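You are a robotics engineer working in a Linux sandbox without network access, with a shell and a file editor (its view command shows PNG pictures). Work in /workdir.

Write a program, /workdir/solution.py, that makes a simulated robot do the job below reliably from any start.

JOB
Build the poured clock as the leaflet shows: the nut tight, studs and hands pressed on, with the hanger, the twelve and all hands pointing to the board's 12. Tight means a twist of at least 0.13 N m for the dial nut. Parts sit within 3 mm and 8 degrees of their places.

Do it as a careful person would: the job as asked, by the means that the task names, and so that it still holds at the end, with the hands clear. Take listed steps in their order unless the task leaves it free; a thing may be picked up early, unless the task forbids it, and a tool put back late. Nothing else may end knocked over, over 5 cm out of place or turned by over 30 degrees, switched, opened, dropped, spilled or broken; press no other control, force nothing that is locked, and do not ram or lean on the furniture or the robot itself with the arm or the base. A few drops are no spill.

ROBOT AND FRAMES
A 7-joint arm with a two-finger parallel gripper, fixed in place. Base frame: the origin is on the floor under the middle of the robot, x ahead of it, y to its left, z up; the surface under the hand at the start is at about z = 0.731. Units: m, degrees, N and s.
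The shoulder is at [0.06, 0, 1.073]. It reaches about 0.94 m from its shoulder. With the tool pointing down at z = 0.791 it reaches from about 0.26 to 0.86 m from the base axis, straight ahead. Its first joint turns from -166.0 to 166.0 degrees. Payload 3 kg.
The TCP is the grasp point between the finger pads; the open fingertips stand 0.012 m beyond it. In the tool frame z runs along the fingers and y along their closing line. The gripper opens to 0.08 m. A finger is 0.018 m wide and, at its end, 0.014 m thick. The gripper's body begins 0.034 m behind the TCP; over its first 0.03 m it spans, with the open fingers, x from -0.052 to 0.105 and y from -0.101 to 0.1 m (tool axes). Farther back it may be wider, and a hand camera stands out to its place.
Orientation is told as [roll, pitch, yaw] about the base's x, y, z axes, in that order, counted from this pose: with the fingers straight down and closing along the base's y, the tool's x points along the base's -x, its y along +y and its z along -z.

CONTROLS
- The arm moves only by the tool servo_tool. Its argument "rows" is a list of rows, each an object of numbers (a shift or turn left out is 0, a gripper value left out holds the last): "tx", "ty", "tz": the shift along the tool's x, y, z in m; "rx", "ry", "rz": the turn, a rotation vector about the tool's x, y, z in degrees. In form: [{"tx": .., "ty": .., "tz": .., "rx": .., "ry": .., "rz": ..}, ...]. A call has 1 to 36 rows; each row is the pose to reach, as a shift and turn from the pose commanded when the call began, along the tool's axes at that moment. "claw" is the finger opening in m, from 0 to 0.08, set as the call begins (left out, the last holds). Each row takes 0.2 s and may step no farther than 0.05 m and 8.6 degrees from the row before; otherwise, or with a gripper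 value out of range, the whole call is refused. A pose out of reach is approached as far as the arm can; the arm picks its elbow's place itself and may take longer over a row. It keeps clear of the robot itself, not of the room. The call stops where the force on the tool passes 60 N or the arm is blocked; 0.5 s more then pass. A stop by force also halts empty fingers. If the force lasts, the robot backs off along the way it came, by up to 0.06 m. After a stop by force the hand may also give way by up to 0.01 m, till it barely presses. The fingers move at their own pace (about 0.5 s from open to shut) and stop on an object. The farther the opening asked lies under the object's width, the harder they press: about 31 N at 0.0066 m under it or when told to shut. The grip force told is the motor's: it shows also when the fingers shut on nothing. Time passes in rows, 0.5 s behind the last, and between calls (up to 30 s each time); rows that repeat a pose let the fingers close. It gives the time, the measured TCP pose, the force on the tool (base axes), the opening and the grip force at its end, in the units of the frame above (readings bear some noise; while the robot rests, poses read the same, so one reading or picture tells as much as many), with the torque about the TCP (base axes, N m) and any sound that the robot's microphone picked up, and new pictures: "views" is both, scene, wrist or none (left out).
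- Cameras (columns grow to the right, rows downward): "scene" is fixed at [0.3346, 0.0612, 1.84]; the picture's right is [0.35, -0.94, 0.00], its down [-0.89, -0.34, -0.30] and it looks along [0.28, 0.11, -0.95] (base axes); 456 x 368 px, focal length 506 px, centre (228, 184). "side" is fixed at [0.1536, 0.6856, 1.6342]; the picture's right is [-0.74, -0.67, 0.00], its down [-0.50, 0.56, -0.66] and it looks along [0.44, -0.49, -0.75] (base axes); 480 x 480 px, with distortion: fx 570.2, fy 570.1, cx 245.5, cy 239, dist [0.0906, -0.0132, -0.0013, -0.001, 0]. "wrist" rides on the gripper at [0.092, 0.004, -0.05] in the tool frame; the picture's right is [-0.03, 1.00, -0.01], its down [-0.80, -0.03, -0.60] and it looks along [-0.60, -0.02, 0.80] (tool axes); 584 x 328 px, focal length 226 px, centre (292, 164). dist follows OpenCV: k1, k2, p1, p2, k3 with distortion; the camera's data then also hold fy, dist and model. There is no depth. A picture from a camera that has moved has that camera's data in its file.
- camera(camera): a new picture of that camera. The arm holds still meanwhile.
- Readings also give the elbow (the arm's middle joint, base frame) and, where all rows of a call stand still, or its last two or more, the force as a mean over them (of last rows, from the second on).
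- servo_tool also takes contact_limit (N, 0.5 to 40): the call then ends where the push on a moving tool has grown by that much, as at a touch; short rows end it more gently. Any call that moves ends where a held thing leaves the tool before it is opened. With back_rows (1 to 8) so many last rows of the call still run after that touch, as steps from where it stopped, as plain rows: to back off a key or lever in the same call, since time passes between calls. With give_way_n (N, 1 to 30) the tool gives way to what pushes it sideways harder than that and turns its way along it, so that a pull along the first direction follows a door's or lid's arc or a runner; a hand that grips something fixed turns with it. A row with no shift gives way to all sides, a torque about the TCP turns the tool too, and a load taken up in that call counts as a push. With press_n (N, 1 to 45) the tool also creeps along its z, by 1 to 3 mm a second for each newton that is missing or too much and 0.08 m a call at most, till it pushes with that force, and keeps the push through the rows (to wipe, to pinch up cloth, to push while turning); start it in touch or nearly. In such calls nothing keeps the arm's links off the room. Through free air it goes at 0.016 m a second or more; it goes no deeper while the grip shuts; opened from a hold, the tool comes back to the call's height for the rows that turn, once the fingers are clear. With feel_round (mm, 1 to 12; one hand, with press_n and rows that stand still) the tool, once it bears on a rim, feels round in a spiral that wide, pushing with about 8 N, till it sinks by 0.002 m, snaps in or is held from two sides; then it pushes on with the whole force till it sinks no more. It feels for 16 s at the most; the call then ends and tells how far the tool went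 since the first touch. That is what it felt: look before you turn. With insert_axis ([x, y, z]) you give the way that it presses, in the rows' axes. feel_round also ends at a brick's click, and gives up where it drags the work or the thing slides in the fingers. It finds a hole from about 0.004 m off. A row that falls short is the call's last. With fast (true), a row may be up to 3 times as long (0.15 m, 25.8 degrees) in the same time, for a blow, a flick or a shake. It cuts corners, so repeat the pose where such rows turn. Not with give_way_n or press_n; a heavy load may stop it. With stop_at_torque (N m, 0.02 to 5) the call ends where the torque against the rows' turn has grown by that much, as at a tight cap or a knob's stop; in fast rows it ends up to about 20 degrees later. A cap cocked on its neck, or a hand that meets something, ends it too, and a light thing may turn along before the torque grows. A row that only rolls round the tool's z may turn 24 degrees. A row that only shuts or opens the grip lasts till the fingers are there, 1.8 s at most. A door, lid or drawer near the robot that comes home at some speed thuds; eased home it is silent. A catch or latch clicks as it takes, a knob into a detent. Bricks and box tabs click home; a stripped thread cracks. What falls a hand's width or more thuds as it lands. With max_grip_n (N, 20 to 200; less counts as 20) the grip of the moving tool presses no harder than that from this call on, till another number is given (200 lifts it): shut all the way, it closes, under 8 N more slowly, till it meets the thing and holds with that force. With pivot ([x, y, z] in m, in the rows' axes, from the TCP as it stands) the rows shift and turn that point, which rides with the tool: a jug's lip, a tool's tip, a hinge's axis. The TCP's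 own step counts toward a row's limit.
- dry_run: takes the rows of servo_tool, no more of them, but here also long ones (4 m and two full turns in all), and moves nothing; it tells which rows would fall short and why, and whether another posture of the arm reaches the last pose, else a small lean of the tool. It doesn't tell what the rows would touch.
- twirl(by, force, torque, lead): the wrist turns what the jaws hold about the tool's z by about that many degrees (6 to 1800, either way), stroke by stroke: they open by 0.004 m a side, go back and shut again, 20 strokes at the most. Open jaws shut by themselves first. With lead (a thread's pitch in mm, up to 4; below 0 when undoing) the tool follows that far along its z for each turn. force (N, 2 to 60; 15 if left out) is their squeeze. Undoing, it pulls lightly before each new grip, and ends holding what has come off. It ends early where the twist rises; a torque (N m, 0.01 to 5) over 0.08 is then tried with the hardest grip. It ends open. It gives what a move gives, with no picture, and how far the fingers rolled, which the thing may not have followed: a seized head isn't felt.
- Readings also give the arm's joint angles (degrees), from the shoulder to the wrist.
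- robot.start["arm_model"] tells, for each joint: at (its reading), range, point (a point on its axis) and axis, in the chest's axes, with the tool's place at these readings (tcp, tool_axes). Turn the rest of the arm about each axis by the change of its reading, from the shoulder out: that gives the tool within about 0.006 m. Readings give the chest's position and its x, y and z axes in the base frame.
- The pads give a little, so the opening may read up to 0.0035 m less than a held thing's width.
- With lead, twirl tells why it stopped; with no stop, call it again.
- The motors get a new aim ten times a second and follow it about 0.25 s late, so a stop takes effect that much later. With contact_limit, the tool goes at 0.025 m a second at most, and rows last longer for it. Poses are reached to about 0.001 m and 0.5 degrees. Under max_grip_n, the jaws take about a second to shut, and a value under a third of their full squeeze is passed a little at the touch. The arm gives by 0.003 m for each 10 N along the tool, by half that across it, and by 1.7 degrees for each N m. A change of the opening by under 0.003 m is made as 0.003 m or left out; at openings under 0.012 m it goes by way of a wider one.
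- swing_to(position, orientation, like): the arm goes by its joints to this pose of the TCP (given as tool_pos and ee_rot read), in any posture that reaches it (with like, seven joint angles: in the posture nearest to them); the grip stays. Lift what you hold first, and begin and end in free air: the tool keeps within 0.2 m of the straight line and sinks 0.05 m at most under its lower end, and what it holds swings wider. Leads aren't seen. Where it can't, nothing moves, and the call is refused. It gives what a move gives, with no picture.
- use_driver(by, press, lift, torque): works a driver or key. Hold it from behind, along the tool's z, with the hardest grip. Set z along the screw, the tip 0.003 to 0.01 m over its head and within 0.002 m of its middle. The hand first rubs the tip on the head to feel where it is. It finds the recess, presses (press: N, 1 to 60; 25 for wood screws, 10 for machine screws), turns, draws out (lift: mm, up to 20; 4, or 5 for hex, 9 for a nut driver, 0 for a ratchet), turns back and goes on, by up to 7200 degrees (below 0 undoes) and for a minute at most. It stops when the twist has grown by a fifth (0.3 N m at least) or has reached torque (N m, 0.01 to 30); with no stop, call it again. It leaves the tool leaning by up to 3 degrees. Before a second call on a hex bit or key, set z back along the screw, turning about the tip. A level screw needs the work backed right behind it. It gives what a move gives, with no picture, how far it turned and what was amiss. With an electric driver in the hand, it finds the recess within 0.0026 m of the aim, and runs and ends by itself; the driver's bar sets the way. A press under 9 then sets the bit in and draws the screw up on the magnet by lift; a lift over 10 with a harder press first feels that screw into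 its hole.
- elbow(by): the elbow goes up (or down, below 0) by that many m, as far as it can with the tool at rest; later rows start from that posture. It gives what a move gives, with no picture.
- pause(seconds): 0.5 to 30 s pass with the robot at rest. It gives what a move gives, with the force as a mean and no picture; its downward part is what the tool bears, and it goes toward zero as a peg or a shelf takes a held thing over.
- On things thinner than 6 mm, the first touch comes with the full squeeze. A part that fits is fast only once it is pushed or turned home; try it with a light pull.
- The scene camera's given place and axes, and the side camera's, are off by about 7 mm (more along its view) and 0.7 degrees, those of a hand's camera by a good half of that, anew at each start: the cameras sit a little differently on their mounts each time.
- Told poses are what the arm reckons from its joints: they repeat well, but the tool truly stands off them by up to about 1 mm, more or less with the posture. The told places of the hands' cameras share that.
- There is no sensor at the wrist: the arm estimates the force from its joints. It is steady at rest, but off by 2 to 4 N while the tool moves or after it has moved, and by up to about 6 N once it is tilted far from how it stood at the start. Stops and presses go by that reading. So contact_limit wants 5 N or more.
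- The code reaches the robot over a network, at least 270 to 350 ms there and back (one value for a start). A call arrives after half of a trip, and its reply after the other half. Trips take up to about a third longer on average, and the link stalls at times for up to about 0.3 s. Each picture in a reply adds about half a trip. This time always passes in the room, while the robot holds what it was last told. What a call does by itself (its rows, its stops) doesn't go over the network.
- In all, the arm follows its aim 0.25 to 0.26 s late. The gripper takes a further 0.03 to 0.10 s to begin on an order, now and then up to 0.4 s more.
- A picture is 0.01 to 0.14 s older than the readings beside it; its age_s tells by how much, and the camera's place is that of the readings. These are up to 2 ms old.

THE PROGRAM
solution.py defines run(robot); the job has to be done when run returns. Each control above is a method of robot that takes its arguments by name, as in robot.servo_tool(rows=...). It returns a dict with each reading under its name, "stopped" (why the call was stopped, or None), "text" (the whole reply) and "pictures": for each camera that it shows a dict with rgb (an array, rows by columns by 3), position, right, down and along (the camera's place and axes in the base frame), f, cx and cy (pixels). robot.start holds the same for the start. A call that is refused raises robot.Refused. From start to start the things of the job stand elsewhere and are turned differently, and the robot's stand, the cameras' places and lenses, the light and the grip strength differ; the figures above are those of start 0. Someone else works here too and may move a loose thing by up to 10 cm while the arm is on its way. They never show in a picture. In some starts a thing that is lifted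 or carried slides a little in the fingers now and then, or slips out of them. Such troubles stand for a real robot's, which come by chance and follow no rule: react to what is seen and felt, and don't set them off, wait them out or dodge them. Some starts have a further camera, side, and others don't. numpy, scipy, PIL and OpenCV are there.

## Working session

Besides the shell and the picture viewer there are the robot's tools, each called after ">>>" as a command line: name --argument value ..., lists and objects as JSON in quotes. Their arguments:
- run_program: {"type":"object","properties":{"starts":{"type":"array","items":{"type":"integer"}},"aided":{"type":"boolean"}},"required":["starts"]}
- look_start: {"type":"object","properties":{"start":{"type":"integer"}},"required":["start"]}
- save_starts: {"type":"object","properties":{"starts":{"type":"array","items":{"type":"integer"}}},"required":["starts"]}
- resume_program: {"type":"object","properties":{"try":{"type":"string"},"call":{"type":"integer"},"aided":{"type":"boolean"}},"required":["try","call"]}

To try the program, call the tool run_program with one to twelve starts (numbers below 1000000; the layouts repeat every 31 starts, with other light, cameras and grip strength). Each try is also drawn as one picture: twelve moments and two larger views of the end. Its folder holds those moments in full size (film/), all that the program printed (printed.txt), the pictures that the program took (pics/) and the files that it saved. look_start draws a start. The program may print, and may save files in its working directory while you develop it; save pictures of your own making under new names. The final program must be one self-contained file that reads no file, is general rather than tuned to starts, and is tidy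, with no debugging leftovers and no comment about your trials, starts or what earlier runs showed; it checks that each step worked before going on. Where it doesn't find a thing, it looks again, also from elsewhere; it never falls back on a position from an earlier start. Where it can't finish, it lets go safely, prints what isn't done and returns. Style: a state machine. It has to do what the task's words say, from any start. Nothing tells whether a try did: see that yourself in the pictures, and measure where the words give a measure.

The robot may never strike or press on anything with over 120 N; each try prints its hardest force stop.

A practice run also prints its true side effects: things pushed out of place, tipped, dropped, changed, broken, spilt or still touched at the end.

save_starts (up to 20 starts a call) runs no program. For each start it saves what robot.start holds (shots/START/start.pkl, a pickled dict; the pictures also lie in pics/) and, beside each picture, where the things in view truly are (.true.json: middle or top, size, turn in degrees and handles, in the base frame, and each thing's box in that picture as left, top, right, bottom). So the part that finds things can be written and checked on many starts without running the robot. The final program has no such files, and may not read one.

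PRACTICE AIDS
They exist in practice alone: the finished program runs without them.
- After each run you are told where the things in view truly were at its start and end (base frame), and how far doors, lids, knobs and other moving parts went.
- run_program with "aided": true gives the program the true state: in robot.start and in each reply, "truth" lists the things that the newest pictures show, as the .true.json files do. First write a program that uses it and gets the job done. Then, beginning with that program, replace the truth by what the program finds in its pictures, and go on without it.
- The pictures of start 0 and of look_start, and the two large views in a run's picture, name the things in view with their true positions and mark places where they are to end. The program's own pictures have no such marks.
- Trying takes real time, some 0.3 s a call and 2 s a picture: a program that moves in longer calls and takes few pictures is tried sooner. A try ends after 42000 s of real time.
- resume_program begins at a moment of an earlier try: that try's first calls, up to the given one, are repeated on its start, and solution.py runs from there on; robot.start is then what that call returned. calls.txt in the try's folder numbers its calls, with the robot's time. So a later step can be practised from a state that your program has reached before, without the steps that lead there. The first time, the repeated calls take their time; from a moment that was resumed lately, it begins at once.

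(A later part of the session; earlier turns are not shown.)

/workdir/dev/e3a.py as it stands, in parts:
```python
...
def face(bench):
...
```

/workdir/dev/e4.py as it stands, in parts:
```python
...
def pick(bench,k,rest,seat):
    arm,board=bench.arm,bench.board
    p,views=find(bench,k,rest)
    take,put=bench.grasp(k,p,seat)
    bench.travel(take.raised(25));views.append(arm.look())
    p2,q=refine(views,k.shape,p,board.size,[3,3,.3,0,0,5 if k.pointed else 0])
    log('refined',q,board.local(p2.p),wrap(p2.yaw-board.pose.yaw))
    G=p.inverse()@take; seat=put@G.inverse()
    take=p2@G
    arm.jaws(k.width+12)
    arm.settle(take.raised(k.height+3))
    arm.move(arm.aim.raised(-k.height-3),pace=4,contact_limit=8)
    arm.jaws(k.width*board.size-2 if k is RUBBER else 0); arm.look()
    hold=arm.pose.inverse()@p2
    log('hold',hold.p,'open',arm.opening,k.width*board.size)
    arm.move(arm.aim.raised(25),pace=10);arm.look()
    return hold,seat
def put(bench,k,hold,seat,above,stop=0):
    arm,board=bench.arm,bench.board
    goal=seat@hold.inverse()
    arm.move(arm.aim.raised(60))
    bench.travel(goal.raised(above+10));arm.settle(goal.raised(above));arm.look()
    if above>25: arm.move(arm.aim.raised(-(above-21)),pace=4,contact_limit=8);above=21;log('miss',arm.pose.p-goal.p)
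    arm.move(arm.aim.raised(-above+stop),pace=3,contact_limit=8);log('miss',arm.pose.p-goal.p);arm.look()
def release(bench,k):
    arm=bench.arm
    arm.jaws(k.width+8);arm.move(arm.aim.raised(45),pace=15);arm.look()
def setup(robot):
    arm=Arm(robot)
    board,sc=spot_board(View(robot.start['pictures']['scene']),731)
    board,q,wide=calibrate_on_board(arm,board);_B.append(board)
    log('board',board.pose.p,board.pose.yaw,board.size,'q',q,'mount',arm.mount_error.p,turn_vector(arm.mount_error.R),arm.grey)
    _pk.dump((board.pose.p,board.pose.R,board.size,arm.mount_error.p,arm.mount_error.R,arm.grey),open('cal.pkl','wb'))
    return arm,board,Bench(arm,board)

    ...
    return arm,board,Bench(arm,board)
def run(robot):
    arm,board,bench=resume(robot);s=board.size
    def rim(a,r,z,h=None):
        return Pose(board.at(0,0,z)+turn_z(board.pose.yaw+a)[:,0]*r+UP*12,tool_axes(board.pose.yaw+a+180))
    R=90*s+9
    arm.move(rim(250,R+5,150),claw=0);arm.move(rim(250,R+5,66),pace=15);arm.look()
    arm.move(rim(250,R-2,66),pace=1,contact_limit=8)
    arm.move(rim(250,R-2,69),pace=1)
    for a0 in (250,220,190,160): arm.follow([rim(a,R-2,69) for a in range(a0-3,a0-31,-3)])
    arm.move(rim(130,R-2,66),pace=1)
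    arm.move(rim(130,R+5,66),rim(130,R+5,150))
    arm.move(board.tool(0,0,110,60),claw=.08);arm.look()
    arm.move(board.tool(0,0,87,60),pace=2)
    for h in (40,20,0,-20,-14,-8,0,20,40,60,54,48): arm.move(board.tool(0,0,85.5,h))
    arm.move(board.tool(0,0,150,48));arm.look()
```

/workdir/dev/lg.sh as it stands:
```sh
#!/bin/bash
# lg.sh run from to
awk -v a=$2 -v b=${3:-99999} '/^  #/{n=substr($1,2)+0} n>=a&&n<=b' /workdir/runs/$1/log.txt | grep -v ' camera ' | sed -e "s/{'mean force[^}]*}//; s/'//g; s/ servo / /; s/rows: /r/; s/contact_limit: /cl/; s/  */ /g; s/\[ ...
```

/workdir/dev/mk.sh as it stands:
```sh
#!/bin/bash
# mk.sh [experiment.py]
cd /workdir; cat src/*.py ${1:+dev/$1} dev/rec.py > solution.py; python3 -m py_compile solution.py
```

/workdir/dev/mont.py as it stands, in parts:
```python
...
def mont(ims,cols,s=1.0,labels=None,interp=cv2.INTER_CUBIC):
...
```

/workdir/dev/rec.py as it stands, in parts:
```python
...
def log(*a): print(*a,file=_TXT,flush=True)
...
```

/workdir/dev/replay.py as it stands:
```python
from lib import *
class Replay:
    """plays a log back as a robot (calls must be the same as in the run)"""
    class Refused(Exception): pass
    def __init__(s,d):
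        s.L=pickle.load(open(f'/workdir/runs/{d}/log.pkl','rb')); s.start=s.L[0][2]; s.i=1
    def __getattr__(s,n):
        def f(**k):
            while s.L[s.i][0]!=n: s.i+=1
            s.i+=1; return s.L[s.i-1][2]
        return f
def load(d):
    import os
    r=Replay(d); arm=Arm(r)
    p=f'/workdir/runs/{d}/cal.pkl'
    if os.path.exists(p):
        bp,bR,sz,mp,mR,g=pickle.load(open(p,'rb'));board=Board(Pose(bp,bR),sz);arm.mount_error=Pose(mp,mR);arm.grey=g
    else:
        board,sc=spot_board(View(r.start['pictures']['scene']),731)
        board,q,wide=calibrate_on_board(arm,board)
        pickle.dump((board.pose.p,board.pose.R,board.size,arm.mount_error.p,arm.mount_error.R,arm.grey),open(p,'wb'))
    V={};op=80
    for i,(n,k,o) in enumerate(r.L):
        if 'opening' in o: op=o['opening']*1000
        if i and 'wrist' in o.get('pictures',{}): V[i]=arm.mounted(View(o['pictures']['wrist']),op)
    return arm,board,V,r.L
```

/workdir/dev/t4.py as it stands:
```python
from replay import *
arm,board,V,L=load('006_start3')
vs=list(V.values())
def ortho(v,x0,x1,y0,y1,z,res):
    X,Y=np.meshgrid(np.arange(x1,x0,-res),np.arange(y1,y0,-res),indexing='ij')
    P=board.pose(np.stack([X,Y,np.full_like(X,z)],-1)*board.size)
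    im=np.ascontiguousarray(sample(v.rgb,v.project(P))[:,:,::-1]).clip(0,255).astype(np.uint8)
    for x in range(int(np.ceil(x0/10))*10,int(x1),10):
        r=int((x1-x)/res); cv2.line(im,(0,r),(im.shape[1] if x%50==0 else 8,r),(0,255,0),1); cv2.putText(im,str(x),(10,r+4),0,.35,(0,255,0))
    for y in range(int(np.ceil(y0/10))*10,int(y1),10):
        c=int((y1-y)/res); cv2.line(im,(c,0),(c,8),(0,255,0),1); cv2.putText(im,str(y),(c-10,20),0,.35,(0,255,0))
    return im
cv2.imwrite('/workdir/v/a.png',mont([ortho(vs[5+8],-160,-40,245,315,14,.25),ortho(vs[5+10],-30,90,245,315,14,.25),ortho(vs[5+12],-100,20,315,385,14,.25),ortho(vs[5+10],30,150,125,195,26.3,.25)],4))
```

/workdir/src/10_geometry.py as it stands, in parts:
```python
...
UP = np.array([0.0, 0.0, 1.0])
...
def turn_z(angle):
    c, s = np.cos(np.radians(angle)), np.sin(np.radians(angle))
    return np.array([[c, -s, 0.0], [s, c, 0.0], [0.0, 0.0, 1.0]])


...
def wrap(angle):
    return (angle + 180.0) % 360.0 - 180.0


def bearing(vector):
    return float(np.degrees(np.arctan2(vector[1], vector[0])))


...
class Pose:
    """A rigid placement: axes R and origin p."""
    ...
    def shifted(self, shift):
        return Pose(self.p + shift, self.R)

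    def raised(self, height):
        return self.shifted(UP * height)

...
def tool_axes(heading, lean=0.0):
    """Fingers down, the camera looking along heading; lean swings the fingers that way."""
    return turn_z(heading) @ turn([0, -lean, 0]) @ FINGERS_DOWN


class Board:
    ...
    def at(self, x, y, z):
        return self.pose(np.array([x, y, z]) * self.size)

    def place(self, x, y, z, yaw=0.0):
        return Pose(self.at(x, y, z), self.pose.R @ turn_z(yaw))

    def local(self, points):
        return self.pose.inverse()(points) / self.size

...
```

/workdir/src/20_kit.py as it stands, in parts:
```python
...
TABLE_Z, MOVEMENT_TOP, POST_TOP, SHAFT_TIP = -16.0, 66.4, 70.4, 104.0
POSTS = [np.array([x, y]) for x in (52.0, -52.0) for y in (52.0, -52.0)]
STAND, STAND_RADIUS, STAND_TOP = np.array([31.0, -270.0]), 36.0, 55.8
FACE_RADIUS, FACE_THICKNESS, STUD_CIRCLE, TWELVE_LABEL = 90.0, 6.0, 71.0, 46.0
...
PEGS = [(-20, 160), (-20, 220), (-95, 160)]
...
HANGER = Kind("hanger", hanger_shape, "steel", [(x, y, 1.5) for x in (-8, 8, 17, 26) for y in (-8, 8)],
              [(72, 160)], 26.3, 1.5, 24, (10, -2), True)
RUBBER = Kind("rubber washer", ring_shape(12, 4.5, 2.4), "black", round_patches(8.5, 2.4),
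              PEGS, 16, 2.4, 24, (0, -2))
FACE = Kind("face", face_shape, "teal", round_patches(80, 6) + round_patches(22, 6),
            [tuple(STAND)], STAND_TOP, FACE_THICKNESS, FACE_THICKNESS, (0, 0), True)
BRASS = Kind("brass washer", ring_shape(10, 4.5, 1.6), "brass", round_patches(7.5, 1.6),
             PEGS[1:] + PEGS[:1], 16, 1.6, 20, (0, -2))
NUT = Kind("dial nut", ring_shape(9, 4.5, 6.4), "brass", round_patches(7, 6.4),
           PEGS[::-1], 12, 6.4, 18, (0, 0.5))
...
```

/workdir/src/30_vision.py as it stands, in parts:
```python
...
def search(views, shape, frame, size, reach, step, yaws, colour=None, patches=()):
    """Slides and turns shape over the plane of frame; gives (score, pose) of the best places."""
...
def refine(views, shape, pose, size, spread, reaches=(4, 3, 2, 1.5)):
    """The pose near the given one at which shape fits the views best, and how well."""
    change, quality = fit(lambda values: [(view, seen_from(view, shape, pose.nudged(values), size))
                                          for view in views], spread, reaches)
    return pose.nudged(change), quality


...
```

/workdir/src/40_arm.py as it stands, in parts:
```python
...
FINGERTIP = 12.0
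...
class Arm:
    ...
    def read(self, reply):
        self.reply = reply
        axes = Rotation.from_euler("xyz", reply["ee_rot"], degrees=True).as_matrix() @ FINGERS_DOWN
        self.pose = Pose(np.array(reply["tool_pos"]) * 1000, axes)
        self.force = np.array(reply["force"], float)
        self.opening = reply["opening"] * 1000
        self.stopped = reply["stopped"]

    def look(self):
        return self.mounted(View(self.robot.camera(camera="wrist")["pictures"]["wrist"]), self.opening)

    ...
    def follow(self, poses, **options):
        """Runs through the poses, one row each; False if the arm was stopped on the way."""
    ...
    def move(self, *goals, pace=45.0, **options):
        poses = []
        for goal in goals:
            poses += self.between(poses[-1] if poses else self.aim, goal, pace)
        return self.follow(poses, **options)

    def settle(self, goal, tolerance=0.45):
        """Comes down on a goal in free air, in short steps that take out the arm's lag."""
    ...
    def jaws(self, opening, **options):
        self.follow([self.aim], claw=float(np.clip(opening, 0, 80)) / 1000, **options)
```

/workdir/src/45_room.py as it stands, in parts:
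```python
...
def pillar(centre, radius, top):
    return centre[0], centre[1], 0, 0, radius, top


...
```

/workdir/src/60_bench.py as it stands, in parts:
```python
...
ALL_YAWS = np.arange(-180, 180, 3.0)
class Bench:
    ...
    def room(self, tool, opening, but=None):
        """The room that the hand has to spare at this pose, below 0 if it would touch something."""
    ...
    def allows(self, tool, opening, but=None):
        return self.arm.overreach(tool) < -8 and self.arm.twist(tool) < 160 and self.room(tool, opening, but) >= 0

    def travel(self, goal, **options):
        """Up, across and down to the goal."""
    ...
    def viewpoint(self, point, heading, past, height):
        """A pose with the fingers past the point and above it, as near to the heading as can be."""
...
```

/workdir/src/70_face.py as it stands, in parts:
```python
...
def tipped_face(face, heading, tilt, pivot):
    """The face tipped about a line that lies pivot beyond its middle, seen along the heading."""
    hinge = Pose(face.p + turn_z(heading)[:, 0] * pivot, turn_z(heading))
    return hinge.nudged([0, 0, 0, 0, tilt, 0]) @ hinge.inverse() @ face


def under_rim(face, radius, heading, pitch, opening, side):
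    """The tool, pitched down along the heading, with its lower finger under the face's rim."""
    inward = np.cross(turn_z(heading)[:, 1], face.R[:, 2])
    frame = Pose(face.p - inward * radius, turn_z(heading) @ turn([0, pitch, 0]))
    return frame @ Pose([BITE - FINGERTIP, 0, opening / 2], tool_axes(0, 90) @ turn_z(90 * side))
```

```bash
cd /workdir && dev/lg.sh $(ls runs | tail -1) 2 200 | grep -v rubber
```

```text
 #2 166s {r6} [-35.7 -99.8 79.1] [-0.1 0.2 70. ] F [-0.1, -0.9, 0.9] o 0.0 51.1 
 #4 169s {r8, cl8} [-34.3 -93.5 79. ] [-0.1 0.2 70. ] F [0.9, -2.4, 1.1] o 0.0 51.4 
 T poured face [0.8 -0. 73.1] yaw 139 tilt 0 z [70. 76.3]
 #5 171s {r3} [-33.9 -93.4 81.8] [-0.1 0.2 70. ] F [1.2, -1.0, 0.4] o 0.0 50.7 
 #6 174s {r10} [-75.1 -64.4 81.9] [-0.3 0.1 40.1] F [1.8, -1.2, 1.8] o 0.0 50.5 
 T poured face [1. 1. 73.1] yaw 137 tilt 0 z [70. 76.3]
 #7 176s {r10} [-96.2 -18.3 82.1] [0.1 -0.2 10. ] F [1.6, -2.6, 0.9] o 0.0 50.9 
 T poured face [1. 1. 73.1] yaw 133 tilt 0 z [70. 76.3]
 #8 179s {r10} [-92.6 31.9 81.6] [0.1 0. -20. ] F [-3.0, -1.3, 1.1] o 0.0 50.8 
 T poured face [1.8 -0.2 73.1] yaw 114 tilt 0 z [70. 76.3]
 #9 182s {r10} [-62.9 74.3 81.1] [-0.1 0.1 -50. ] F [-2.1, 2.7, 1.4] o 0.0 51.3 
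 T poured face [1.6 -1.3 73.1] yaw 83 tilt 0 z [70. 76.3]
 #10 184s {r3} [-62.7 74.6 79.1] [-0.1 0.1 -50. ] F [-3.2, 4.2, 3.0] o 0.0 51.4 
 #11 185s {r3} [-67.5 78.5 162.5] [-0.1 0. -50. ] F [0.1, -1.0, 0.2] o 0.0 50.6 
 #12 189s {r16, claw: 0.08} [-0.6 -1.8 110.1] [-0.3 0. 60.2] F [-0.1, 0.5, 1.5] o 79.6 0.0 
 #14 193s {r11} [0.2 -1.6 88.8] [0. -0.1 60. ] F [-0.7, 0.0, 4.8] o 79.6 0.5 
 #15 194s {r3} [0.3 -3.1 88.6] [0. -0.1 40. ] F [1.4, -2.9, 7.3] o 79.6 0.3 
 T poured face [0.6 -1.1 73.1] yaw 77 tilt 0 z [70. 76.3]
 T movement [0.8 -0. 77.3] yaw -1 tilt 0 z [50.1 103.4]
 #16 196s {r3} [-0.2 -3. 88.6] [0. -0.1 20.1] F [1.5, -2.1, 7.1] o 79.6 0.0 
 T poured face [0.6 -1.1 73.1] yaw 65 tilt 0 z [70. 76.3]
 #17 197s {r3} [0.2 -2.7 88.6] [0. -0.2 0.1] F [-1.3, 0.1, 6.8] o 79.6 0.0 
 T poured face [-0.3 0.2 73.1] yaw 61 tilt 0 z [70. 76.3]
 #18 198s {r3} [0.2 -2.2 88.8] [0. -0.3 -19.8] F [0.1, -1.6, 7.0] o 79.6 0.0 
 T poured face [-0.3 0.2 73.1] yaw 48 tilt 0 z [70. 76.3]
 #19 200s {r1} [0.4 -2.4 88.8] [-0.1 -0.1 -14.2] F [-0.3, -2.0, 8.4] o 79.6 0.0 
 T poured face [-0.3 0.2 73.1] yaw 52 tilt 0 z [70. 76.3]
 T movement [-0.3 0.2 77.3] yaw -1 tilt 0 z [50.1 103.4]
 #20 201s {r1} [0.2 -2.4 88.8] [0. -0.3 -8.1] F [-0.4, -1.8, 7.6] o 79.6 0.0 
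 T poured face [-0.3 0.2 73.1] yaw 56 tilt 0 z [70. 76.3]
 T movement [-0.3 0.2 77.3] yaw -0 tilt 0 z [50.1 103.4]
 #21 202s {r2} [0.4 -2.2 88.8] [0. -0.1 -0.1] F [1.6, -0.5, 6.7] o 79.6 0.0 
 T poured face [0.8 -0. 73.1] yaw 59 tilt 0 z [70. 76.3]
 #22 204s {r3} [0.4 -2.1 88.8] [0. -0.2 19.8] F [1.8, 3.2, 5.6] o 79.6 0.0 
 T poured face [0.8 -0. 73.1] yaw 72 tilt 0 z [70. 76.3]
 T movement [0.8 -0. 77.3] yaw 1 tilt 0 z [50.1 103.4]
 #23 205s {r3} [0.3 -2.2 88.8] [0. -0.1 39.7] F [1.5, -0.2, 6.5] o 79.6 0.1 
 T poured face [1. 1. 73.1] yaw 86 tilt 0 z [70. 76.3]
 #24 206s {r3} [0.2 -1.7 88.8] [0. 0. 60.] F [1.5, -1.6, 8.5] o 79.6 0.1 
 T poured face [0.8 -0. 73.1] yaw 100 tilt 0 z [70. 76.3]
 #25 208s {r1} [-0.4 -2.5 88.8] [0. -0.1 53.8] F [0.8, -0.3, 7.1] o 79.6 0.0 
 T poured face [0.8 -0. 73.1] yaw 95 tilt 0 z [70. 76.3]
 #26 209s {r1} [-0.1 -2.4 88.8] [0. -0.1 48. ] F [1.3, -1.2, 8.1] o 79.6 0.1 
 T poured face [0.8 -0. 73.1] yaw 89 tilt 0 z [70. 76.3]
 #27 210s {r2} [-0.3 -1.5 149.7] [0. -0.1 48.1] F [-0.6, -1.3, 0.5] o 79.6 0.1 
 T brass [-17.7 219.9 16.7] yaw -28 tilt 0 z [15.6 17.7]
```

```bash
cd /workdir && python3 - <<'E'
p='/workdir/dev/e4.py'; s=open(p).read()
a=s.index('def run(robot)')
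s=s[:a]+s[a:].replace(";arm.look()","").replace("R-2,","R-2.6,").replace("85.5","83").replace("(40,20,0,-20,-14,-8,0,20,40,60,54,48)","(40,20,0,-20,-60,-54,-48,-40,0,40,80,74,68)").replace("150,48","150,68")
open(p,'w').write(s)
E
dev/mk.sh e4.py
```

```text
(no output)
```

>>> resume_program --try "011_start3" --call 108 --aided true

```text
start 3: the program ran to its end; ended at 213 s after 26 calls; force stops 0; side effects: none; picture: runs/014_start3/film.png
truly, at the start (base frame, m): clock hanger middle [0.788, 0.085, 0.757], turned -79.0 degrees; rubber washer middle [0.685, 0.065, 0.756], turned -79.0 degrees; poured clock face middle [0.815, -0.333, 0.795], turned 96.0 degrees; brass washer middle [0.676, 0.121, 0.755], turned -107.0 degrees; dial nut middle [0.615, 0.052, 0.754], turned -90.0 degrees; hour stud middle [0.64, -0.276, 0.753], turned -173.0 degrees; hour stud middle [0.648, -0.32, 0.753], turned 51.0 degrees; hour stud middle [0.657, -0.364, 0.753], turned -103.0 degrees; hour stud middle [0.666, -0.408, 0.753], turned -113.0 degrees; hour hand middle [0.578, 0.162, 0.755], turned 122.0 degrees; minute hand middle [0.718, 0.188, 0.755], turned -79.0 degrees; second hand middle [0.641, 0.241, 0.757], turned -79.0 degrees
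truly, at the end (base frame, m): poured clock face middle [0.734, -0.083, 0.809], turned 9.0 degrees; brass washer middle [0.676, 0.121, 0.755], turned -107.0 degrees; dial nut middle [0.615, 0.052, 0.754], turned -90.0 degrees; hour stud middle [0.64, -0.276, 0.753], turned -173.0 degrees; hour stud middle [0.648, -0.32, 0.753], turned 51.0 degrees; hour stud middle [0.657, -0.364, 0.753], turned -103.0 degrees; hour stud middle [0.666, -0.408, 0.753], turned -113.0 degrees; hour hand middle [0.578, 0.162, 0.755], turned 122.0 degrees; minute hand middle [0.718, 0.188, 0.755], turned -79.0 degrees; second hand middle [0.641, 0.241, 0.757], turned -79.0 degrees; clock movement middle [0.734, -0.082, 0.813], turned -79.0 degrees; clock work board middle [0.715, -0.086, 0.765], turned -79.0 degrees; clock leaflet middle [0.97, -0.036, 0.856], turned -79.0 degrees
```

```bash
cd /workdir && dev/lg.sh $(ls runs | tail -1) 2 200 | grep -v rubber | sed 's/ z \[.*//; s/ o [0-9].*//' | awk '/^ #/{printf "\n"} {printf "%s",$0}'
```

```text
 #2 166s {r6} [-36. -100.2 78.9] [0. 0.1 69.9] F [-0.4, -1.3, 0.8]
 #3 169s {r8, cl8} [-33.5 -92.9 78.9] [0. 0.1 69.9] F [-0.9, -2.9, -0.3] T poured face [1. 1. 73.1] yaw 139 tilt 0 T movement [1. 1. 77.3] yaw -0 tilt 0
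 #4 170s {r3} [-33.7 -92.7 81.8] [0. 0.1 69.9] F [-1.1, -1.8, 0.1]
 #5 173s {r10} [-74.5 -63.6 81.8] [-0.3 0. 40.1] F [0.7, -0.6, 0.4] T poured face [1. 1. 73.1] yaw 136 tilt 0
 #6 176s {r10} [-96. -18.8 81.3] [-0.2 -0.3 9.7] F [-1.0, -1.3, 0.9] T poured face [2. 0.8 73.1] yaw 122 tilt 0
 #7 179s {r10} [-92.5 31.9 81. ] [0.2 0. -20.1] F [-4.6, 0.8, 1.4] T poured face [1.8 -0.2 73.1] yaw 92 tilt 0
 #8 182s {r10} [-63. 74.2 81.2] [-0.1 0.3 -50. ] F [-3.0, 1.4, 0.9] T poured face [1.6 -1.3 73.1] yaw 61 tilt 0 T movement [0.8 -0. 77.3] yaw -0 tilt 0
 #9 183s {r3} [-62.3 75. 79.1] [-0.1 0.3 -49.9] F [-4.9, 2.4, 3.1] T poured face [1.6 -1.3 73.1] yaw 60 tilt 0
 #10 184s {r3} [-67.3 79. 162.4] [0.2 -0.1 -50. ] F [0.7, -0.1, -0.6] T poured face [1.6 -1.3 73.1] yaw 61 tilt 0
 #11 188s {r16, claw: 0.08} [-0.5 -1.7 110.6] [-0.1 0.2 60.2] F [-0.1, 1.1, 2.1]
 #12 192s {r11} [0.3 -2. 88.8] [-0.1 0.1 60. ] F [-1.1, 0.4, 4.4]
 #13 193s {r3} [0.3 -3.5 88.8] [0. -0.1 40.3] F [-2.6, -0.3, 11.7] T poured face [1.6 -1.3 73.1] yaw 53 tilt 0
 #14 194s {r3} [0.6 -3.8 88.8] [0. -0.1 20.4] F [0.6, -1.1, 10.4]
 #15 196s {r3} [0.9 -3.2 88.7] [0. -0.3 0.1] F [-0.4, 0.4, 11.0] T poured face [1.6 -1.3 73.1] yaw 47 tilt 0 T work board [-19.3 0.7 27.1] yaw -0 tilt 0
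 #16 197s {r3} [0.5 -2.5 88.7] [0. -0.2 -20.2] F [-0.4, -0.8, 10.1] T poured face [-0.3 0.2 73.1] yaw 31 tilt 0
 #17 199s {r6} [0.5 -2.9 88.8] [0.1 -0.3 -59.9] F [-0.2, -1.6, 10.8] T poured face [1. 1. 73.1] yaw -7 tilt 0
 #18 201s {r1} [0.6 -2.8 88.8] [0.1 -0.4 -54.4] F [-0.3, -2.2, 10.3] T poured face [0.8 -0. 73.1] yaw -2 tilt 0
 #19 202s {r1} [0.6 -2.4 88.7] [0.1 -0.1 -48.2] F [-0.9, -0.7, 11.2] T poured face [1. 1. 73.1] yaw 4 tilt 0
 #20 203s {r2} [0.7 -2.8 88.8] [0. -0.3 -40.3] F [-1.6, -0.6, 10.0] T poured face [0.8 -0. 73.1] yaw 11 tilt 0
 #21 205s {r6} [2.1 -2.1 88.6] [0. -0.1 -0.3] F [1.9, 0.2, 9.0] T poured face [0.8 -0. 73.1] yaw 37 tilt 0 T work board [-19.5 -0.3 27.1] yaw -0 tilt 0
 #22 207s {r6} [1.4 -2.1 88.7] [0. -0.2 39.9] F [1.5, 0.0, 9.9] T poured face [0.6 -1.1 73.1] yaw 58 tilt 0
 #23 209s {r6} [1.5 -1.8 88.7] [-0.1 0. 79.8] F [0.5, 1.7, 10.9] T poured face [0.6 -1.1 73.1] yaw 97 tilt 0
 #24 210s {r1} [0.8 -2.9 88.7] [-0.1 0. 74.1] F [-0.2, -1.0, 9.4] T poured face [0.6 -1.1 73.1] yaw 93 tilt 0
 #25 211s {r1} [0.7 -3.3 88.7] [0. 0. 68.1] F [-1.5, -2.1, 11.8] T poured face [0.6 -1.1 73.1] yaw 88 tilt 0
 #26 212s {r2} [-0.8 -1.8 149.5] [0. 0. 68.1] F [0.9, -2.7, 0.6]
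```

```bash
cd /workdir && python3 - <<'E'
s=open('dev/t4.py').read()
s=s[:s.index("cv2.imwrite")].replace('006_start3','011_start3')
open('dev/t4.py','w').write(s+"cv2.imwrite('/workdir/v/a.png',mont([ortho(vs[i],15,60,-40,40,58.8,.15) for i in (1,2,4)]+[cv2.resize(V[i].rgb[:,:,::-1].astype(np.uint8),(533,300)) for i in (96,99,105)],3))\n")
E
cd dev; python3 t4.py
```

```text
(no output)
```

View /workdir/v/a.png

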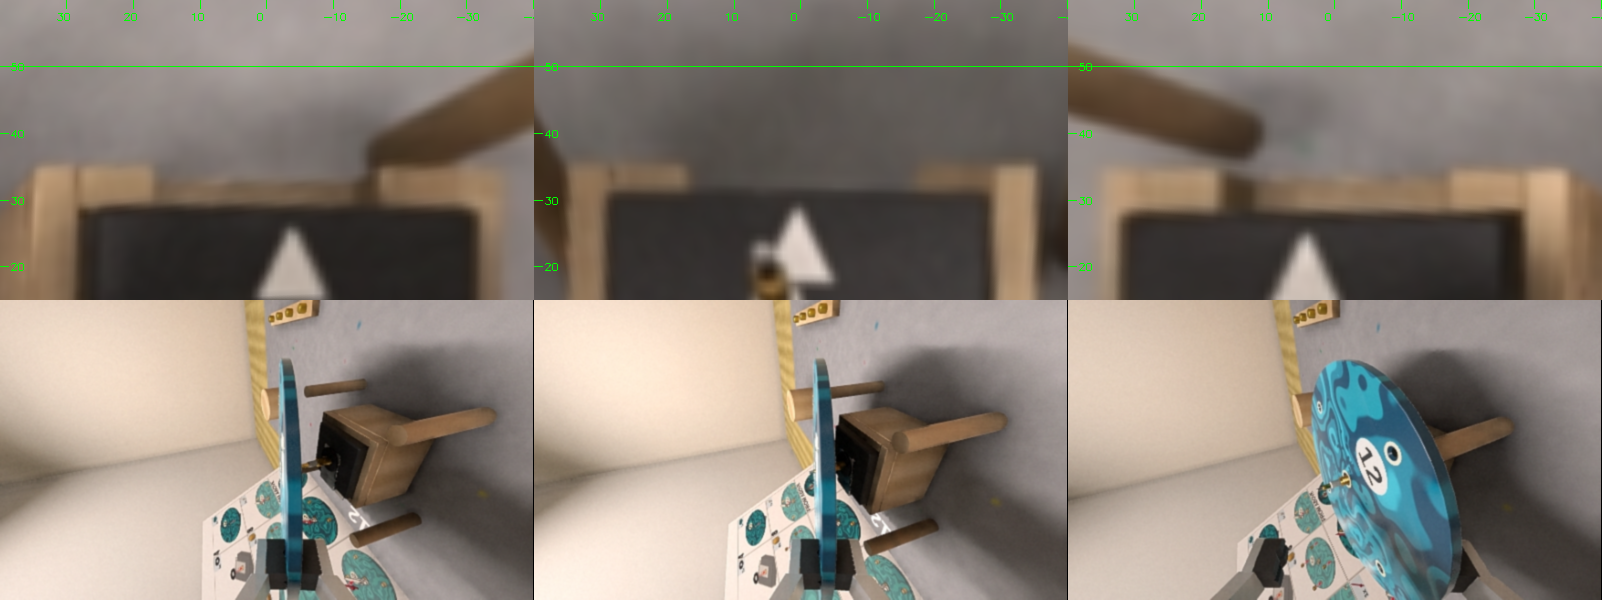

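```bash
cd /workdir && cat > dev/e5.py <<'E'
def strokes(bench,face,angle):
    arm=bench.arm;radial=bearing(face.p-arm.shoulder);best=[]
    top=face(UP*FACE_THICKNESS*bench.board.size)
    for offset,lean in ((0,0),(0,12),(0,-20),(8,-28),(15,-34),(22,-40)):
        def tool(h):
            axes=tool_axes(radial+h,lean)
            return Pose(top-turn_z(radial+h)[:,0]*offset*np.sign(lean)-axes@[8.5*np.sign(lean),0,FINGERTIP],axes)
        runs=[[]]
        for h in range(-110,205,5):
            if bench.allows(tool(h).raised(2),80): runs[-1].append(h)
            else: runs.append([])
        r=max(runs,key=len);log(offset,lean,r[:1],r[-1:])
        if len(r)>1:
            sw=min(abs(angle),r[-1]-r[0],100);mid=np.clip(20,r[0]+sw/2,r[-1]-sw/2)
            P=[tool(mid+np.sign(angle)*sw*t) for t in np.linspace(-.5,.5,int(sw/4)+2)]
            if len(P)>len(best): best=P
            if sw>=min(abs(angle),55): break
    return best
def see_face(bench):
    arm,board=bench.arm,bench.board;s=board.size
    pt=board.at(*STAND,62);views=[]
    for h,past,z in ((-30,-90,110),):
        bench.travel(bench.viewpoint(pt,board.pose.yaw+h,past-20,z),claw=.08);views.append(arm.look())
    k=FACE
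    f=search(views,k.shape,board.place(*STAND,k.rest_z),s,40,2,ALL_YAWS,k.colour,k.patches)
    p,q=refine(views,k.shape,f[0][1],s,[3,3,.5,0,0,5]);log('face',f[0][0],q,board.local(p.p),wrap(p.yaw-board.pose.yaw))
    bench.loose['face']=[pillar(board.local(p.p),90,61.5)]
    return p
def spin(bench,want):
    arm,board=bench.arm,bench.board
    for n in range(6):
        p=see_face(bench);a=wrap(board.pose.yaw+want-p.yaw)
        if abs(a)<4: return p
        P=strokes(bench,p,a)
        bench.travel(P[0].raised(8));arm.move(P[0].raised(-4),pace=3,contact_limit=9)
        arm.follow([q.raised(-3.5) for q in P],contact_limit=20)
        arm.move(P[-1].raised(30))
E
cat dev/e3.py dev/e5.py > dev/e4.py; cat >> dev/e4.py <<'E'
def run(robot):
    arm,board,bench=setup(robot)
    spin(bench,27)
E
dev/mk.sh e4.py
```

```text
(no output)
```

>>> run_program --starts '[15,3]' --aided true

```text
start 15: the program ran to its end; ended at 97 s after 36 calls; force stops 0; side effects: none; picture: runs/015_start15/film.png
truly, at the start (base frame, m): clock hanger middle [0.617, 0.583, 0.763], turned -37.0 degrees; rubber washer middle [0.554, 0.5, 0.761], turned -37.0 degrees; poured clock face middle [0.906, 0.292, 0.8], turned 117.0 degrees; brass washer middle [0.507, 0.535, 0.76], turned 161.0 degrees; dial nut middle [0.512, 0.445, 0.759], turned -39.0 degrees; hour stud middle [0.745, 0.217, 0.758], turned -134.0 degrees; hour stud middle [0.781, 0.19, 0.758], turned -173.0 degrees; hour stud middle [0.817, 0.163, 0.758], turned 7.0 degrees; hour stud middle [0.852, 0.135, 0.758], turned -146.0 degrees; hour hand middle [0.412, 0.502, 0.761], turned 154.0 degrees; minute hand middle [0.497, 0.614, 0.761], turned -37.0 degrees; second hand middle [0.404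, 0.603, 0.762], turned -37.0 degrees
truly, at the end (base frame, m): clock hanger middle [0.617, 0.583, 0.763], turned -37.0 degrees; rubber washer middle [0.554, 0.5, 0.761], turned -37.0 degrees; poured clock face middle [0.905, 0.294, 0.8], turned -10.0 degrees; brass washer middle [0.507, 0.535, 0.76], turned 161.0 degrees; dial nut middle [0.512, 0.445, 0.759], turned -39.0 degrees; hour stud middle [0.745, 0.217, 0.758], turned -134.0 degrees; hour stud middle [0.781, 0.19, 0.758], turned -173.0 degrees; hour stud middle [0.817, 0.163, 0.758], turned 7.0 degrees; hour stud middle [0.852, 0.135, 0.758], turned -146.0 degrees; hour hand middle [0.412, 0.502, 0.761], turned 154.0 degrees; minute hand middle [0.497, 0.614, 0.761], turned -37.0 degrees; second hand middle [0.404, 0.603, 0.762], turned -37.0 degrees; clock movement middle [0.687, 0.423, 0.818], turned -37.0 degrees; clock work board middle [0.675, 0.408, 0.77], turned -37.0 degrees; clock leaflet middle [0.815, 0.636, 0.862], turned -37.0 degrees

start 3: the program ran to its end; ended at 70 s after 30 calls; force stops 0; side effects: none; picture: runs/015_start3/film.png
truly, at the start (base frame, m): clock hanger middle [0.788, 0.085, 0.757], turned -79.0 degrees; rubber washer middle [0.685, 0.065, 0.756], turned -79.0 degrees; poured clock face middle [0.815, -0.333, 0.795], turned 96.0 degrees; brass washer middle [0.676, 0.121, 0.755], turned -107.0 degrees; dial nut middle [0.615, 0.052, 0.754], turned -90.0 degrees; hour stud middle [0.64, -0.276, 0.753], turned -173.0 degrees; hour stud middle [0.648, -0.32, 0.753], turned 51.0 degrees; hour stud middle [0.657, -0.364, 0.753], turned -103.0 degrees; hour stud middle [0.666, -0.408, 0.753], turned -113.0 degrees; hour hand middle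 [0.578, 0.162, 0.755], turned 122.0 degrees; minute hand middle [0.718, 0.188, 0.755], turned -79.0 degrees; second hand middle [0.641, 0.241, 0.757], turned -79.0 degrees
truly, at the end (base frame, m): clock hanger middle [0.788, 0.085, 0.757], turned -79.0 degrees; rubber washer middle [0.685, 0.065, 0.756], turned -79.0 degrees; poured clock face middle [0.818, -0.333, 0.795], turned -51.0 degrees; brass washer middle [0.676, 0.121, 0.755], turned -107.0 degrees; dial nut middle [0.615, 0.052, 0.754], turned -90.0 degrees; hour stud middle [0.64, -0.276, 0.753], turned -173.0 degrees; hour stud middle [0.648, -0.32, 0.753], turned 51.0 degrees; hour stud middle [0.657, -0.364, 0.753], turned -103.0 degrees; hour stud middle [0.666, -0.408, 0.753], turned -113.0 degrees; hour hand middle [0.578, 0.162, 0.755], turned 122.0 degrees; minute hand middle [0.718, 0.188, 0.755], turned -79.0 degrees; second hand middle [0.641, 0.241, 0.757], turned -79.0 degrees; clock movement middle [0.734, -0.082, 0.813], turned -79.0 degrees; clock work board middle [0.715, -0.086, 0.765], turned -79.0 degrees; clock leaflet middle [0.97, -0.036, 0.856], turned -79.0 degrees
```

```bash
cd /workdir && for r in $(ls runs | tail -2); do dev/lg.sh $r 12 200 | sed 's/ z \[.*//; s/ o [0-9.]* [0-9.]*//'; done
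```

```text
face 1.0876469612121582 0.9927536231884058 [30.18 -266.24 55.35] 154.3373604671852
0 0 [] []
0 12 [] []
0 -20 [] []
8 -28 [] []
15 -34 [160] [200]
22 -40 [145] [200]
 #13 36s {r21} [-16.4 -245.2 158.6] [-24.4 13. 102.6] F [-2.7, -1.3, -0.5] 
 #14 39s {r11} [6.7 -259.7 84.7] [0.1 40.2 -193.5] F [-2.6, -1.3, -1.4] 
 #15 41s {r5, cl9} [6.5 -260.6 77.5] [0.1 40.4 -193.6] F [-1.1, -0.8, -0.5] stopped in row 5: touch
 T poured face [30.2 -266. 58.6] yaw 154 tilt 0
 #16 45s {r15, cl20} [22.6 -243.3 77.6] [0.2 40. 111.7] F [-0.2, -1.4, 5.2] 
 T poured face [31. -265.3 58.6] yaw 99 tilt 0
 #17 46s {r1} [21.4 -242.7 108.1] [0.6 39.7 111.9] F [-1.0, -0.6, -0.5] 
 T poured face [30.4 -264.5 58.6] yaw 99 tilt 0
 #18 52s {r21, claw: 0.08} [-63.8 -213.6 176.4] [-1.4 -1.1 -23.3] F [0.6, -0.6, -0.1] 
 #19 53s {r2, claw: 0.08} [-67.6 -212.2 177.7] [-0.3 0.4 -30. ] F [-1.6, -1.2, 0.9] 
face 1.1118395328521729 0.9927536231884058 [31.57 -265.53 55.27] 99.84314721540466
0 0 [] []
0 12 [] []
0 -20 [] []
8 -28 [] []
15 -34 [165] [195]
22 -40 [145] [200]
 #21 59s {r21} [-15. -244.3 158.3] [-24.3 12.8 102.6] F [-1.5, -0.3, -0.5] 
 #22 62s {r11} [8.1 -258.7 85.2] [-0.3 39.6 -193.9] F [-1.6, 0.3, -2.2] 
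 #23 65s {r5, cl9} [9. -259.8 77.7] [0. 39.8 -193.7] F [-2.4, -1.6, -2.3] stopped in row 5: touch
 T poured face [31.9 -264.7 58.6] yaw 100 tilt 0
 #24 68s {r15, cl20} [21.8 -243. 77.5] [-0.1 40.2 111.4] F [-0.3, -3.2, 6.9] 
 T poured face [30.4 -264.5 58.6] yaw 45 tilt 0
 #25 70s {r1} [21.9 -242.3 108.4] [-0.1 40. 111.4] F [-1.2, -0.7, 0.9] 
 T poured face [29.7 -263.7 58.6] yaw 45 tilt 0
 #26 75s {r21, claw: 0.08} [-64.6 -213.6 176.2] [-1.4 -1.2 -23.3] F [0.0, -1.9, -0.7] 
 #27 76s {r2, claw: 0.08} [-69.7 -211.9 177.8] [-0.2 0.3 -29.8] F [0.6, -1.0, 0.1] 
face 1.0828937292099 0.9855072463768116 [30.59 -264.98 55.34] 45.0930198074893
0 0 [] []
0 12 [] []
0 -20 [] []
8 -28 [] []
15 -34 [160] [200]
 #29 82s {r21} [-2.3 -245.7 156.5] [-17.3 19.5 101.3] F [-2.1, -1.0, -0.8] 
 #30 84s {r8} [17.4 -255.8 85.2] [-0.4 33.8 -215.4] F [-2.2, -0.8, 0.5] 
 #31 86s {r5, cl9} [18.1 -255.5 77.8] [0. 34. -215.2] F [-3.3, -0.9, 4.2] 
 T poured face [30.4 -264.5 58.6] yaw 45 tilt 0
 #32 88s {r6, cl20} [21.9 -251.2 77.7] [0. 33.9 126.8] F [-3.5, -1.8, 7.0] 
 T poured face [30.6 -263. 58.6] yaw 27 tilt 0
 #33 90s {r1} [21.5 -251.4 108.5] [0.2 33.7 126.9] F [-1.7, -0.5, -1.8] 
 #34 95s {r21, claw: 0.08} [-57.5 -216.2 174.3] [-3.2 -3. -9.4] F [-0.2, -2.3, 1.4] 
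 #35 96s {r4, claw: 0.08} [-69. -211.7 177. ] [-0.1 0.1 -30.1] F [-0.2, -0.2, -0.5] 
face 1.1024245023727417 0.9855072463768116 [30.65 -264.32 55.22] 27.271760479721422
face 1.0747709274291992 0.9782608695652174 [33.38 -274.1 55.33] 175.19247552627604
0 0 [] []
0 12 [-30] [30]
 #13 35s {r7} [39.2 -274.5 84. ] [0.1 -12.1 -4.9] F [0.2, -0.1, 0.5] 
 #14 37s {r5, cl9} [39.7 -275. 75.4] [0.1 -12.1 -4.9] F [-1.8, -0.3, 0.8] stopped in row 5: touch
 #15 41s {r17, cl20} [36.3 -279.6 75.1] [0. -12.3 -64.8] F [-0.6, -0.5, 7.4] 
 T poured face [34.5 -274. 58.3] yaw 117 tilt 0
 #16 42s {r1} [34.8 -278.9 106. ] [-0.3 -12. -64.7] F [-0.9, -0.6, 0.8] 
 #17 44s {r8, claw: 0.08} [-68.5 -211.6 176.8] [-0.3 0.1 -30. ] F [-0.8, -0.5, -0.4] 
face 1.0972871780395508 0.9420289855072463 [33.83 -274.72 55.29] 117.33766976686343
0 0 [] []
0 12 [-30] [30]
 #19 48s {r7} [39.9 -275.3 83.6] [0.1 -11.9 -5. ] F [0.1, -0.8, 1.7] 
 #20 50s {r5, cl9} [40.1 -275.4 75.2] [0. -12.1 -5. ] F [0.8, -0.9, 6.5] 
 #21 54s {r17, cl20} [36.7 -280.1 75.3] [0. -12.3 -65. ] F [0.0, 1.8, 5.7] 
 T poured face [35.5 -274.2 58.3] yaw 60 tilt 0
 #22 55s {r1} [35.9 -280.3 106.1] [-0.1 -12.2 -64.9] F [-0.5, -0.3, 0.7] 
 #23 58s {r8, claw: 0.08} [-68.4 -211.6 176.6] [-0.4 0. -29.8] F [-0.5, -1.1, 0.8] 
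face 1.081347107887268 0.9637681159420289 [35.02 -274.85 55.22] 60.11500497929839
0 0 [] []
0 12 [-25] [25]
 #25 61s {r7} [40.3 -275.4 84. ] [0. -11.6 -9.8] F [1.5, -2.3, 1.6] 
 #26 63s {r5, cl9} [41.1 -275.8 75.1] [0. -11.6 -9.8] F [-0.7, -1.4, 1.3] stopped in row 5: touch
 #27 66s {r10, cl20} [40. -279.2 75.2] [0. -12.8 -43. ] F [0.3, -0.4, 6.7] 
 T poured face [36.5 -274.4 58.3] yaw 28 tilt 0
 #28 67s {r1} [38.9 -279. 106.4] [0. -12.3 -43.1] F [0.5, -0.4, 1.6] 
 #29 69s {r5, claw: 0.08} [-69.5 -211.3 176.6] [-0.1 -0.5 -30.1] F [-0.7, -0.7, 0.3] 
face 1.0837196111679077 0.9637681159420289 [35.97 -275.02 55.21] 27.995219029325057
```

```bash
cd /workdir && cat >> dev/e5.py <<'E'
def face(bench):
    arm,board=bench.arm,bench.board;s=board.size
    p=spin(bench,27);del bench.loose['face']
    H=board.pose.yaw-53;R=90*s
    t0=under_rim(p.raised(-1),R,H,26,80,-1);back=-t0.R[:,2]*30
    assert arm.move(arm.aim.raised(40),t0.shifted(back).raised(90),t0.shifted(back).raised(15),pace=30)
    assert arm.move(t0.shifted(back),t0,pace=5,contact_limit=10)
    arm.jaws(0);t=t0
    arm.move(t.raised(20),pace=5)
    arm.move(t.raised(90),pace=15);arm.look()
    H2=H+board.pose.yaw-p.yaw;seat=board.place(0,0,POST_TOP)
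    d=max(post@turn_z(H2-board.pose.yaw)[:2,0] for post in POSTS)+6
    def lay(tilt):
        f=tipped_face(seat,H2,tilt,0);return f.raised(d*s*np.tan(np.radians(tilt)))
    t=under_rim(lay(18).raised(1),R,H2,18,6*s,-1);log('room',bench.room(t,6))
    arm.move(t.raised(70),t.raised(25),pace=20);arm.settle(t.raised(16));arm.look();arm.robot.camera(camera='scene')
    arm.move(t,pace=4,contact_limit=8)
    arm.jaws(30);arm.jaws(55);arm.jaws(80)
    t=under_rim(lay(0).raised(-1),R,H2,27,80,-1);log('room',bench.room(t,80));arm.move(t,pace=3)
    arm.look()
    t=t.shifted(-turn_z(H2)[:,0]*35);arm.move(t,pace=8);arm.move(t.raised(80))
    bench.loose['face']=[pillar((0,0),90,76.4)]
    bench.travel(board.tool(30,0,170));arm.look()
E
python3 - <<'E'
p='/workdir/dev/e3.py'; s=open(p).read()
s=s.replace("k.width*board.size-2 if k is RUBBER","k.width*board.size-.5 if k is RUBBER")
open(p,'w').write(s)
E
cat dev/e3.py dev/e5.py > dev/e4.py; cat >> dev/e4.py <<'E'
def run(robot):
    arm,board,bench=setup(robot)
    bench.loose={'n':[pillar(x,11,19) for x in PEGS[1:]]}
    for k,z in ((HANGER,66.4),(RUBBER,68)):
        hold,seat=pick(bench,k,k.rests[0],board.place(0,0,z))
        put(bench,k,hold,seat,40,2.5);release(bench,k)
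    face(bench);del bench.loose['n']
    k=BRASS;hold,seat=pick(bench,k,k.rests[0],board.place(0,0,76.4))
    put(bench,k,hold,seat,30,2.7);release(bench,k)
    k=NUT;hold,seat=pick(bench,k,k.rests[0],board.place(0,0,78))
    put(bench,k,hold,seat,28,0)
    for n in range(3):
        o=robot.twirl(by=720,force=15,torque=.2,lead=1.0);log(o['text'][:100],'...',o['text'][-400:]);arm.read(o);arm.look()
E
dev/mk.sh e4.py
```

```text
(no output)
```

>>> run_program --starts '[3]' --aided true

```text
start 3: the program ran to its end; ended at 372 s after 155 calls; force stops 0; side effects: the hand isn't clear of clock rubber; picture: runs/016_start3/film.png
truly, at the start (base frame, m): clock hanger middle [0.788, 0.085, 0.757], turned -79.0 degrees; rubber washer middle [0.685, 0.065, 0.756], turned -79.0 degrees; poured clock face middle [0.815, -0.333, 0.795], turned 96.0 degrees; brass washer middle [0.676, 0.121, 0.755], turned -107.0 degrees; dial nut middle [0.615, 0.052, 0.754], turned -90.0 degrees; hour stud middle [0.64, -0.276, 0.753], turned -173.0 degrees; hour stud middle [0.648, -0.32, 0.753], turned 51.0 degrees; hour stud middle [0.657, -0.364, 0.753], turned -103.0 degrees; hour stud middle [0.666, -0.408, 0.753], turned -113.0 degrees; hour hand middle [0.578, 0.162, 0.755], turned 122.0 degrees; minute hand middle [0.718, 0.188, 0.755], turned -79.0 degrees; second hand middle [0.641, 0.241, 0.757], turned -79.0 degrees
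truly, at the end (base frame, m): clock hanger middle [0.751, -0.079, 0.795], turned -81.0 degrees; rubber washer middle [0.733, -0.081, 0.805], turned -95.0 degrees; poured clock face middle [0.734, -0.082, 0.809], turned -82.0 degrees; brass washer middle [0.734, -0.082, 0.812], turned -112.0 degrees; dial nut middle [0.734, -0.082, 0.816], turned 42.0 degrees; hour stud middle [0.64, -0.276, 0.753], turned -173.0 degrees; hour stud middle [0.648, -0.32, 0.753], turned 51.0 degrees; hour stud middle [0.657, -0.364, 0.753], turned -103.0 degrees; hour stud middle [0.666, -0.408, 0.753], turned -113.0 degrees; hour hand middle [0.578, 0.162, 0.755], turned 122.0 degrees; minute hand middle [0.718, 0.188, 0.755], turned -79.0 degrees; second hand middle [0.641, 0.241, 0.757], turned -79.0 degrees; clock movement middle [0.734, -0.082, 0.813], turned -80.0 degrees; clock work board middle [0.715, -0.086, 0.765], turned -79.0 degrees; clock leaflet middle [0.97, -0.036, 0.856], turned -79.0 degrees
```

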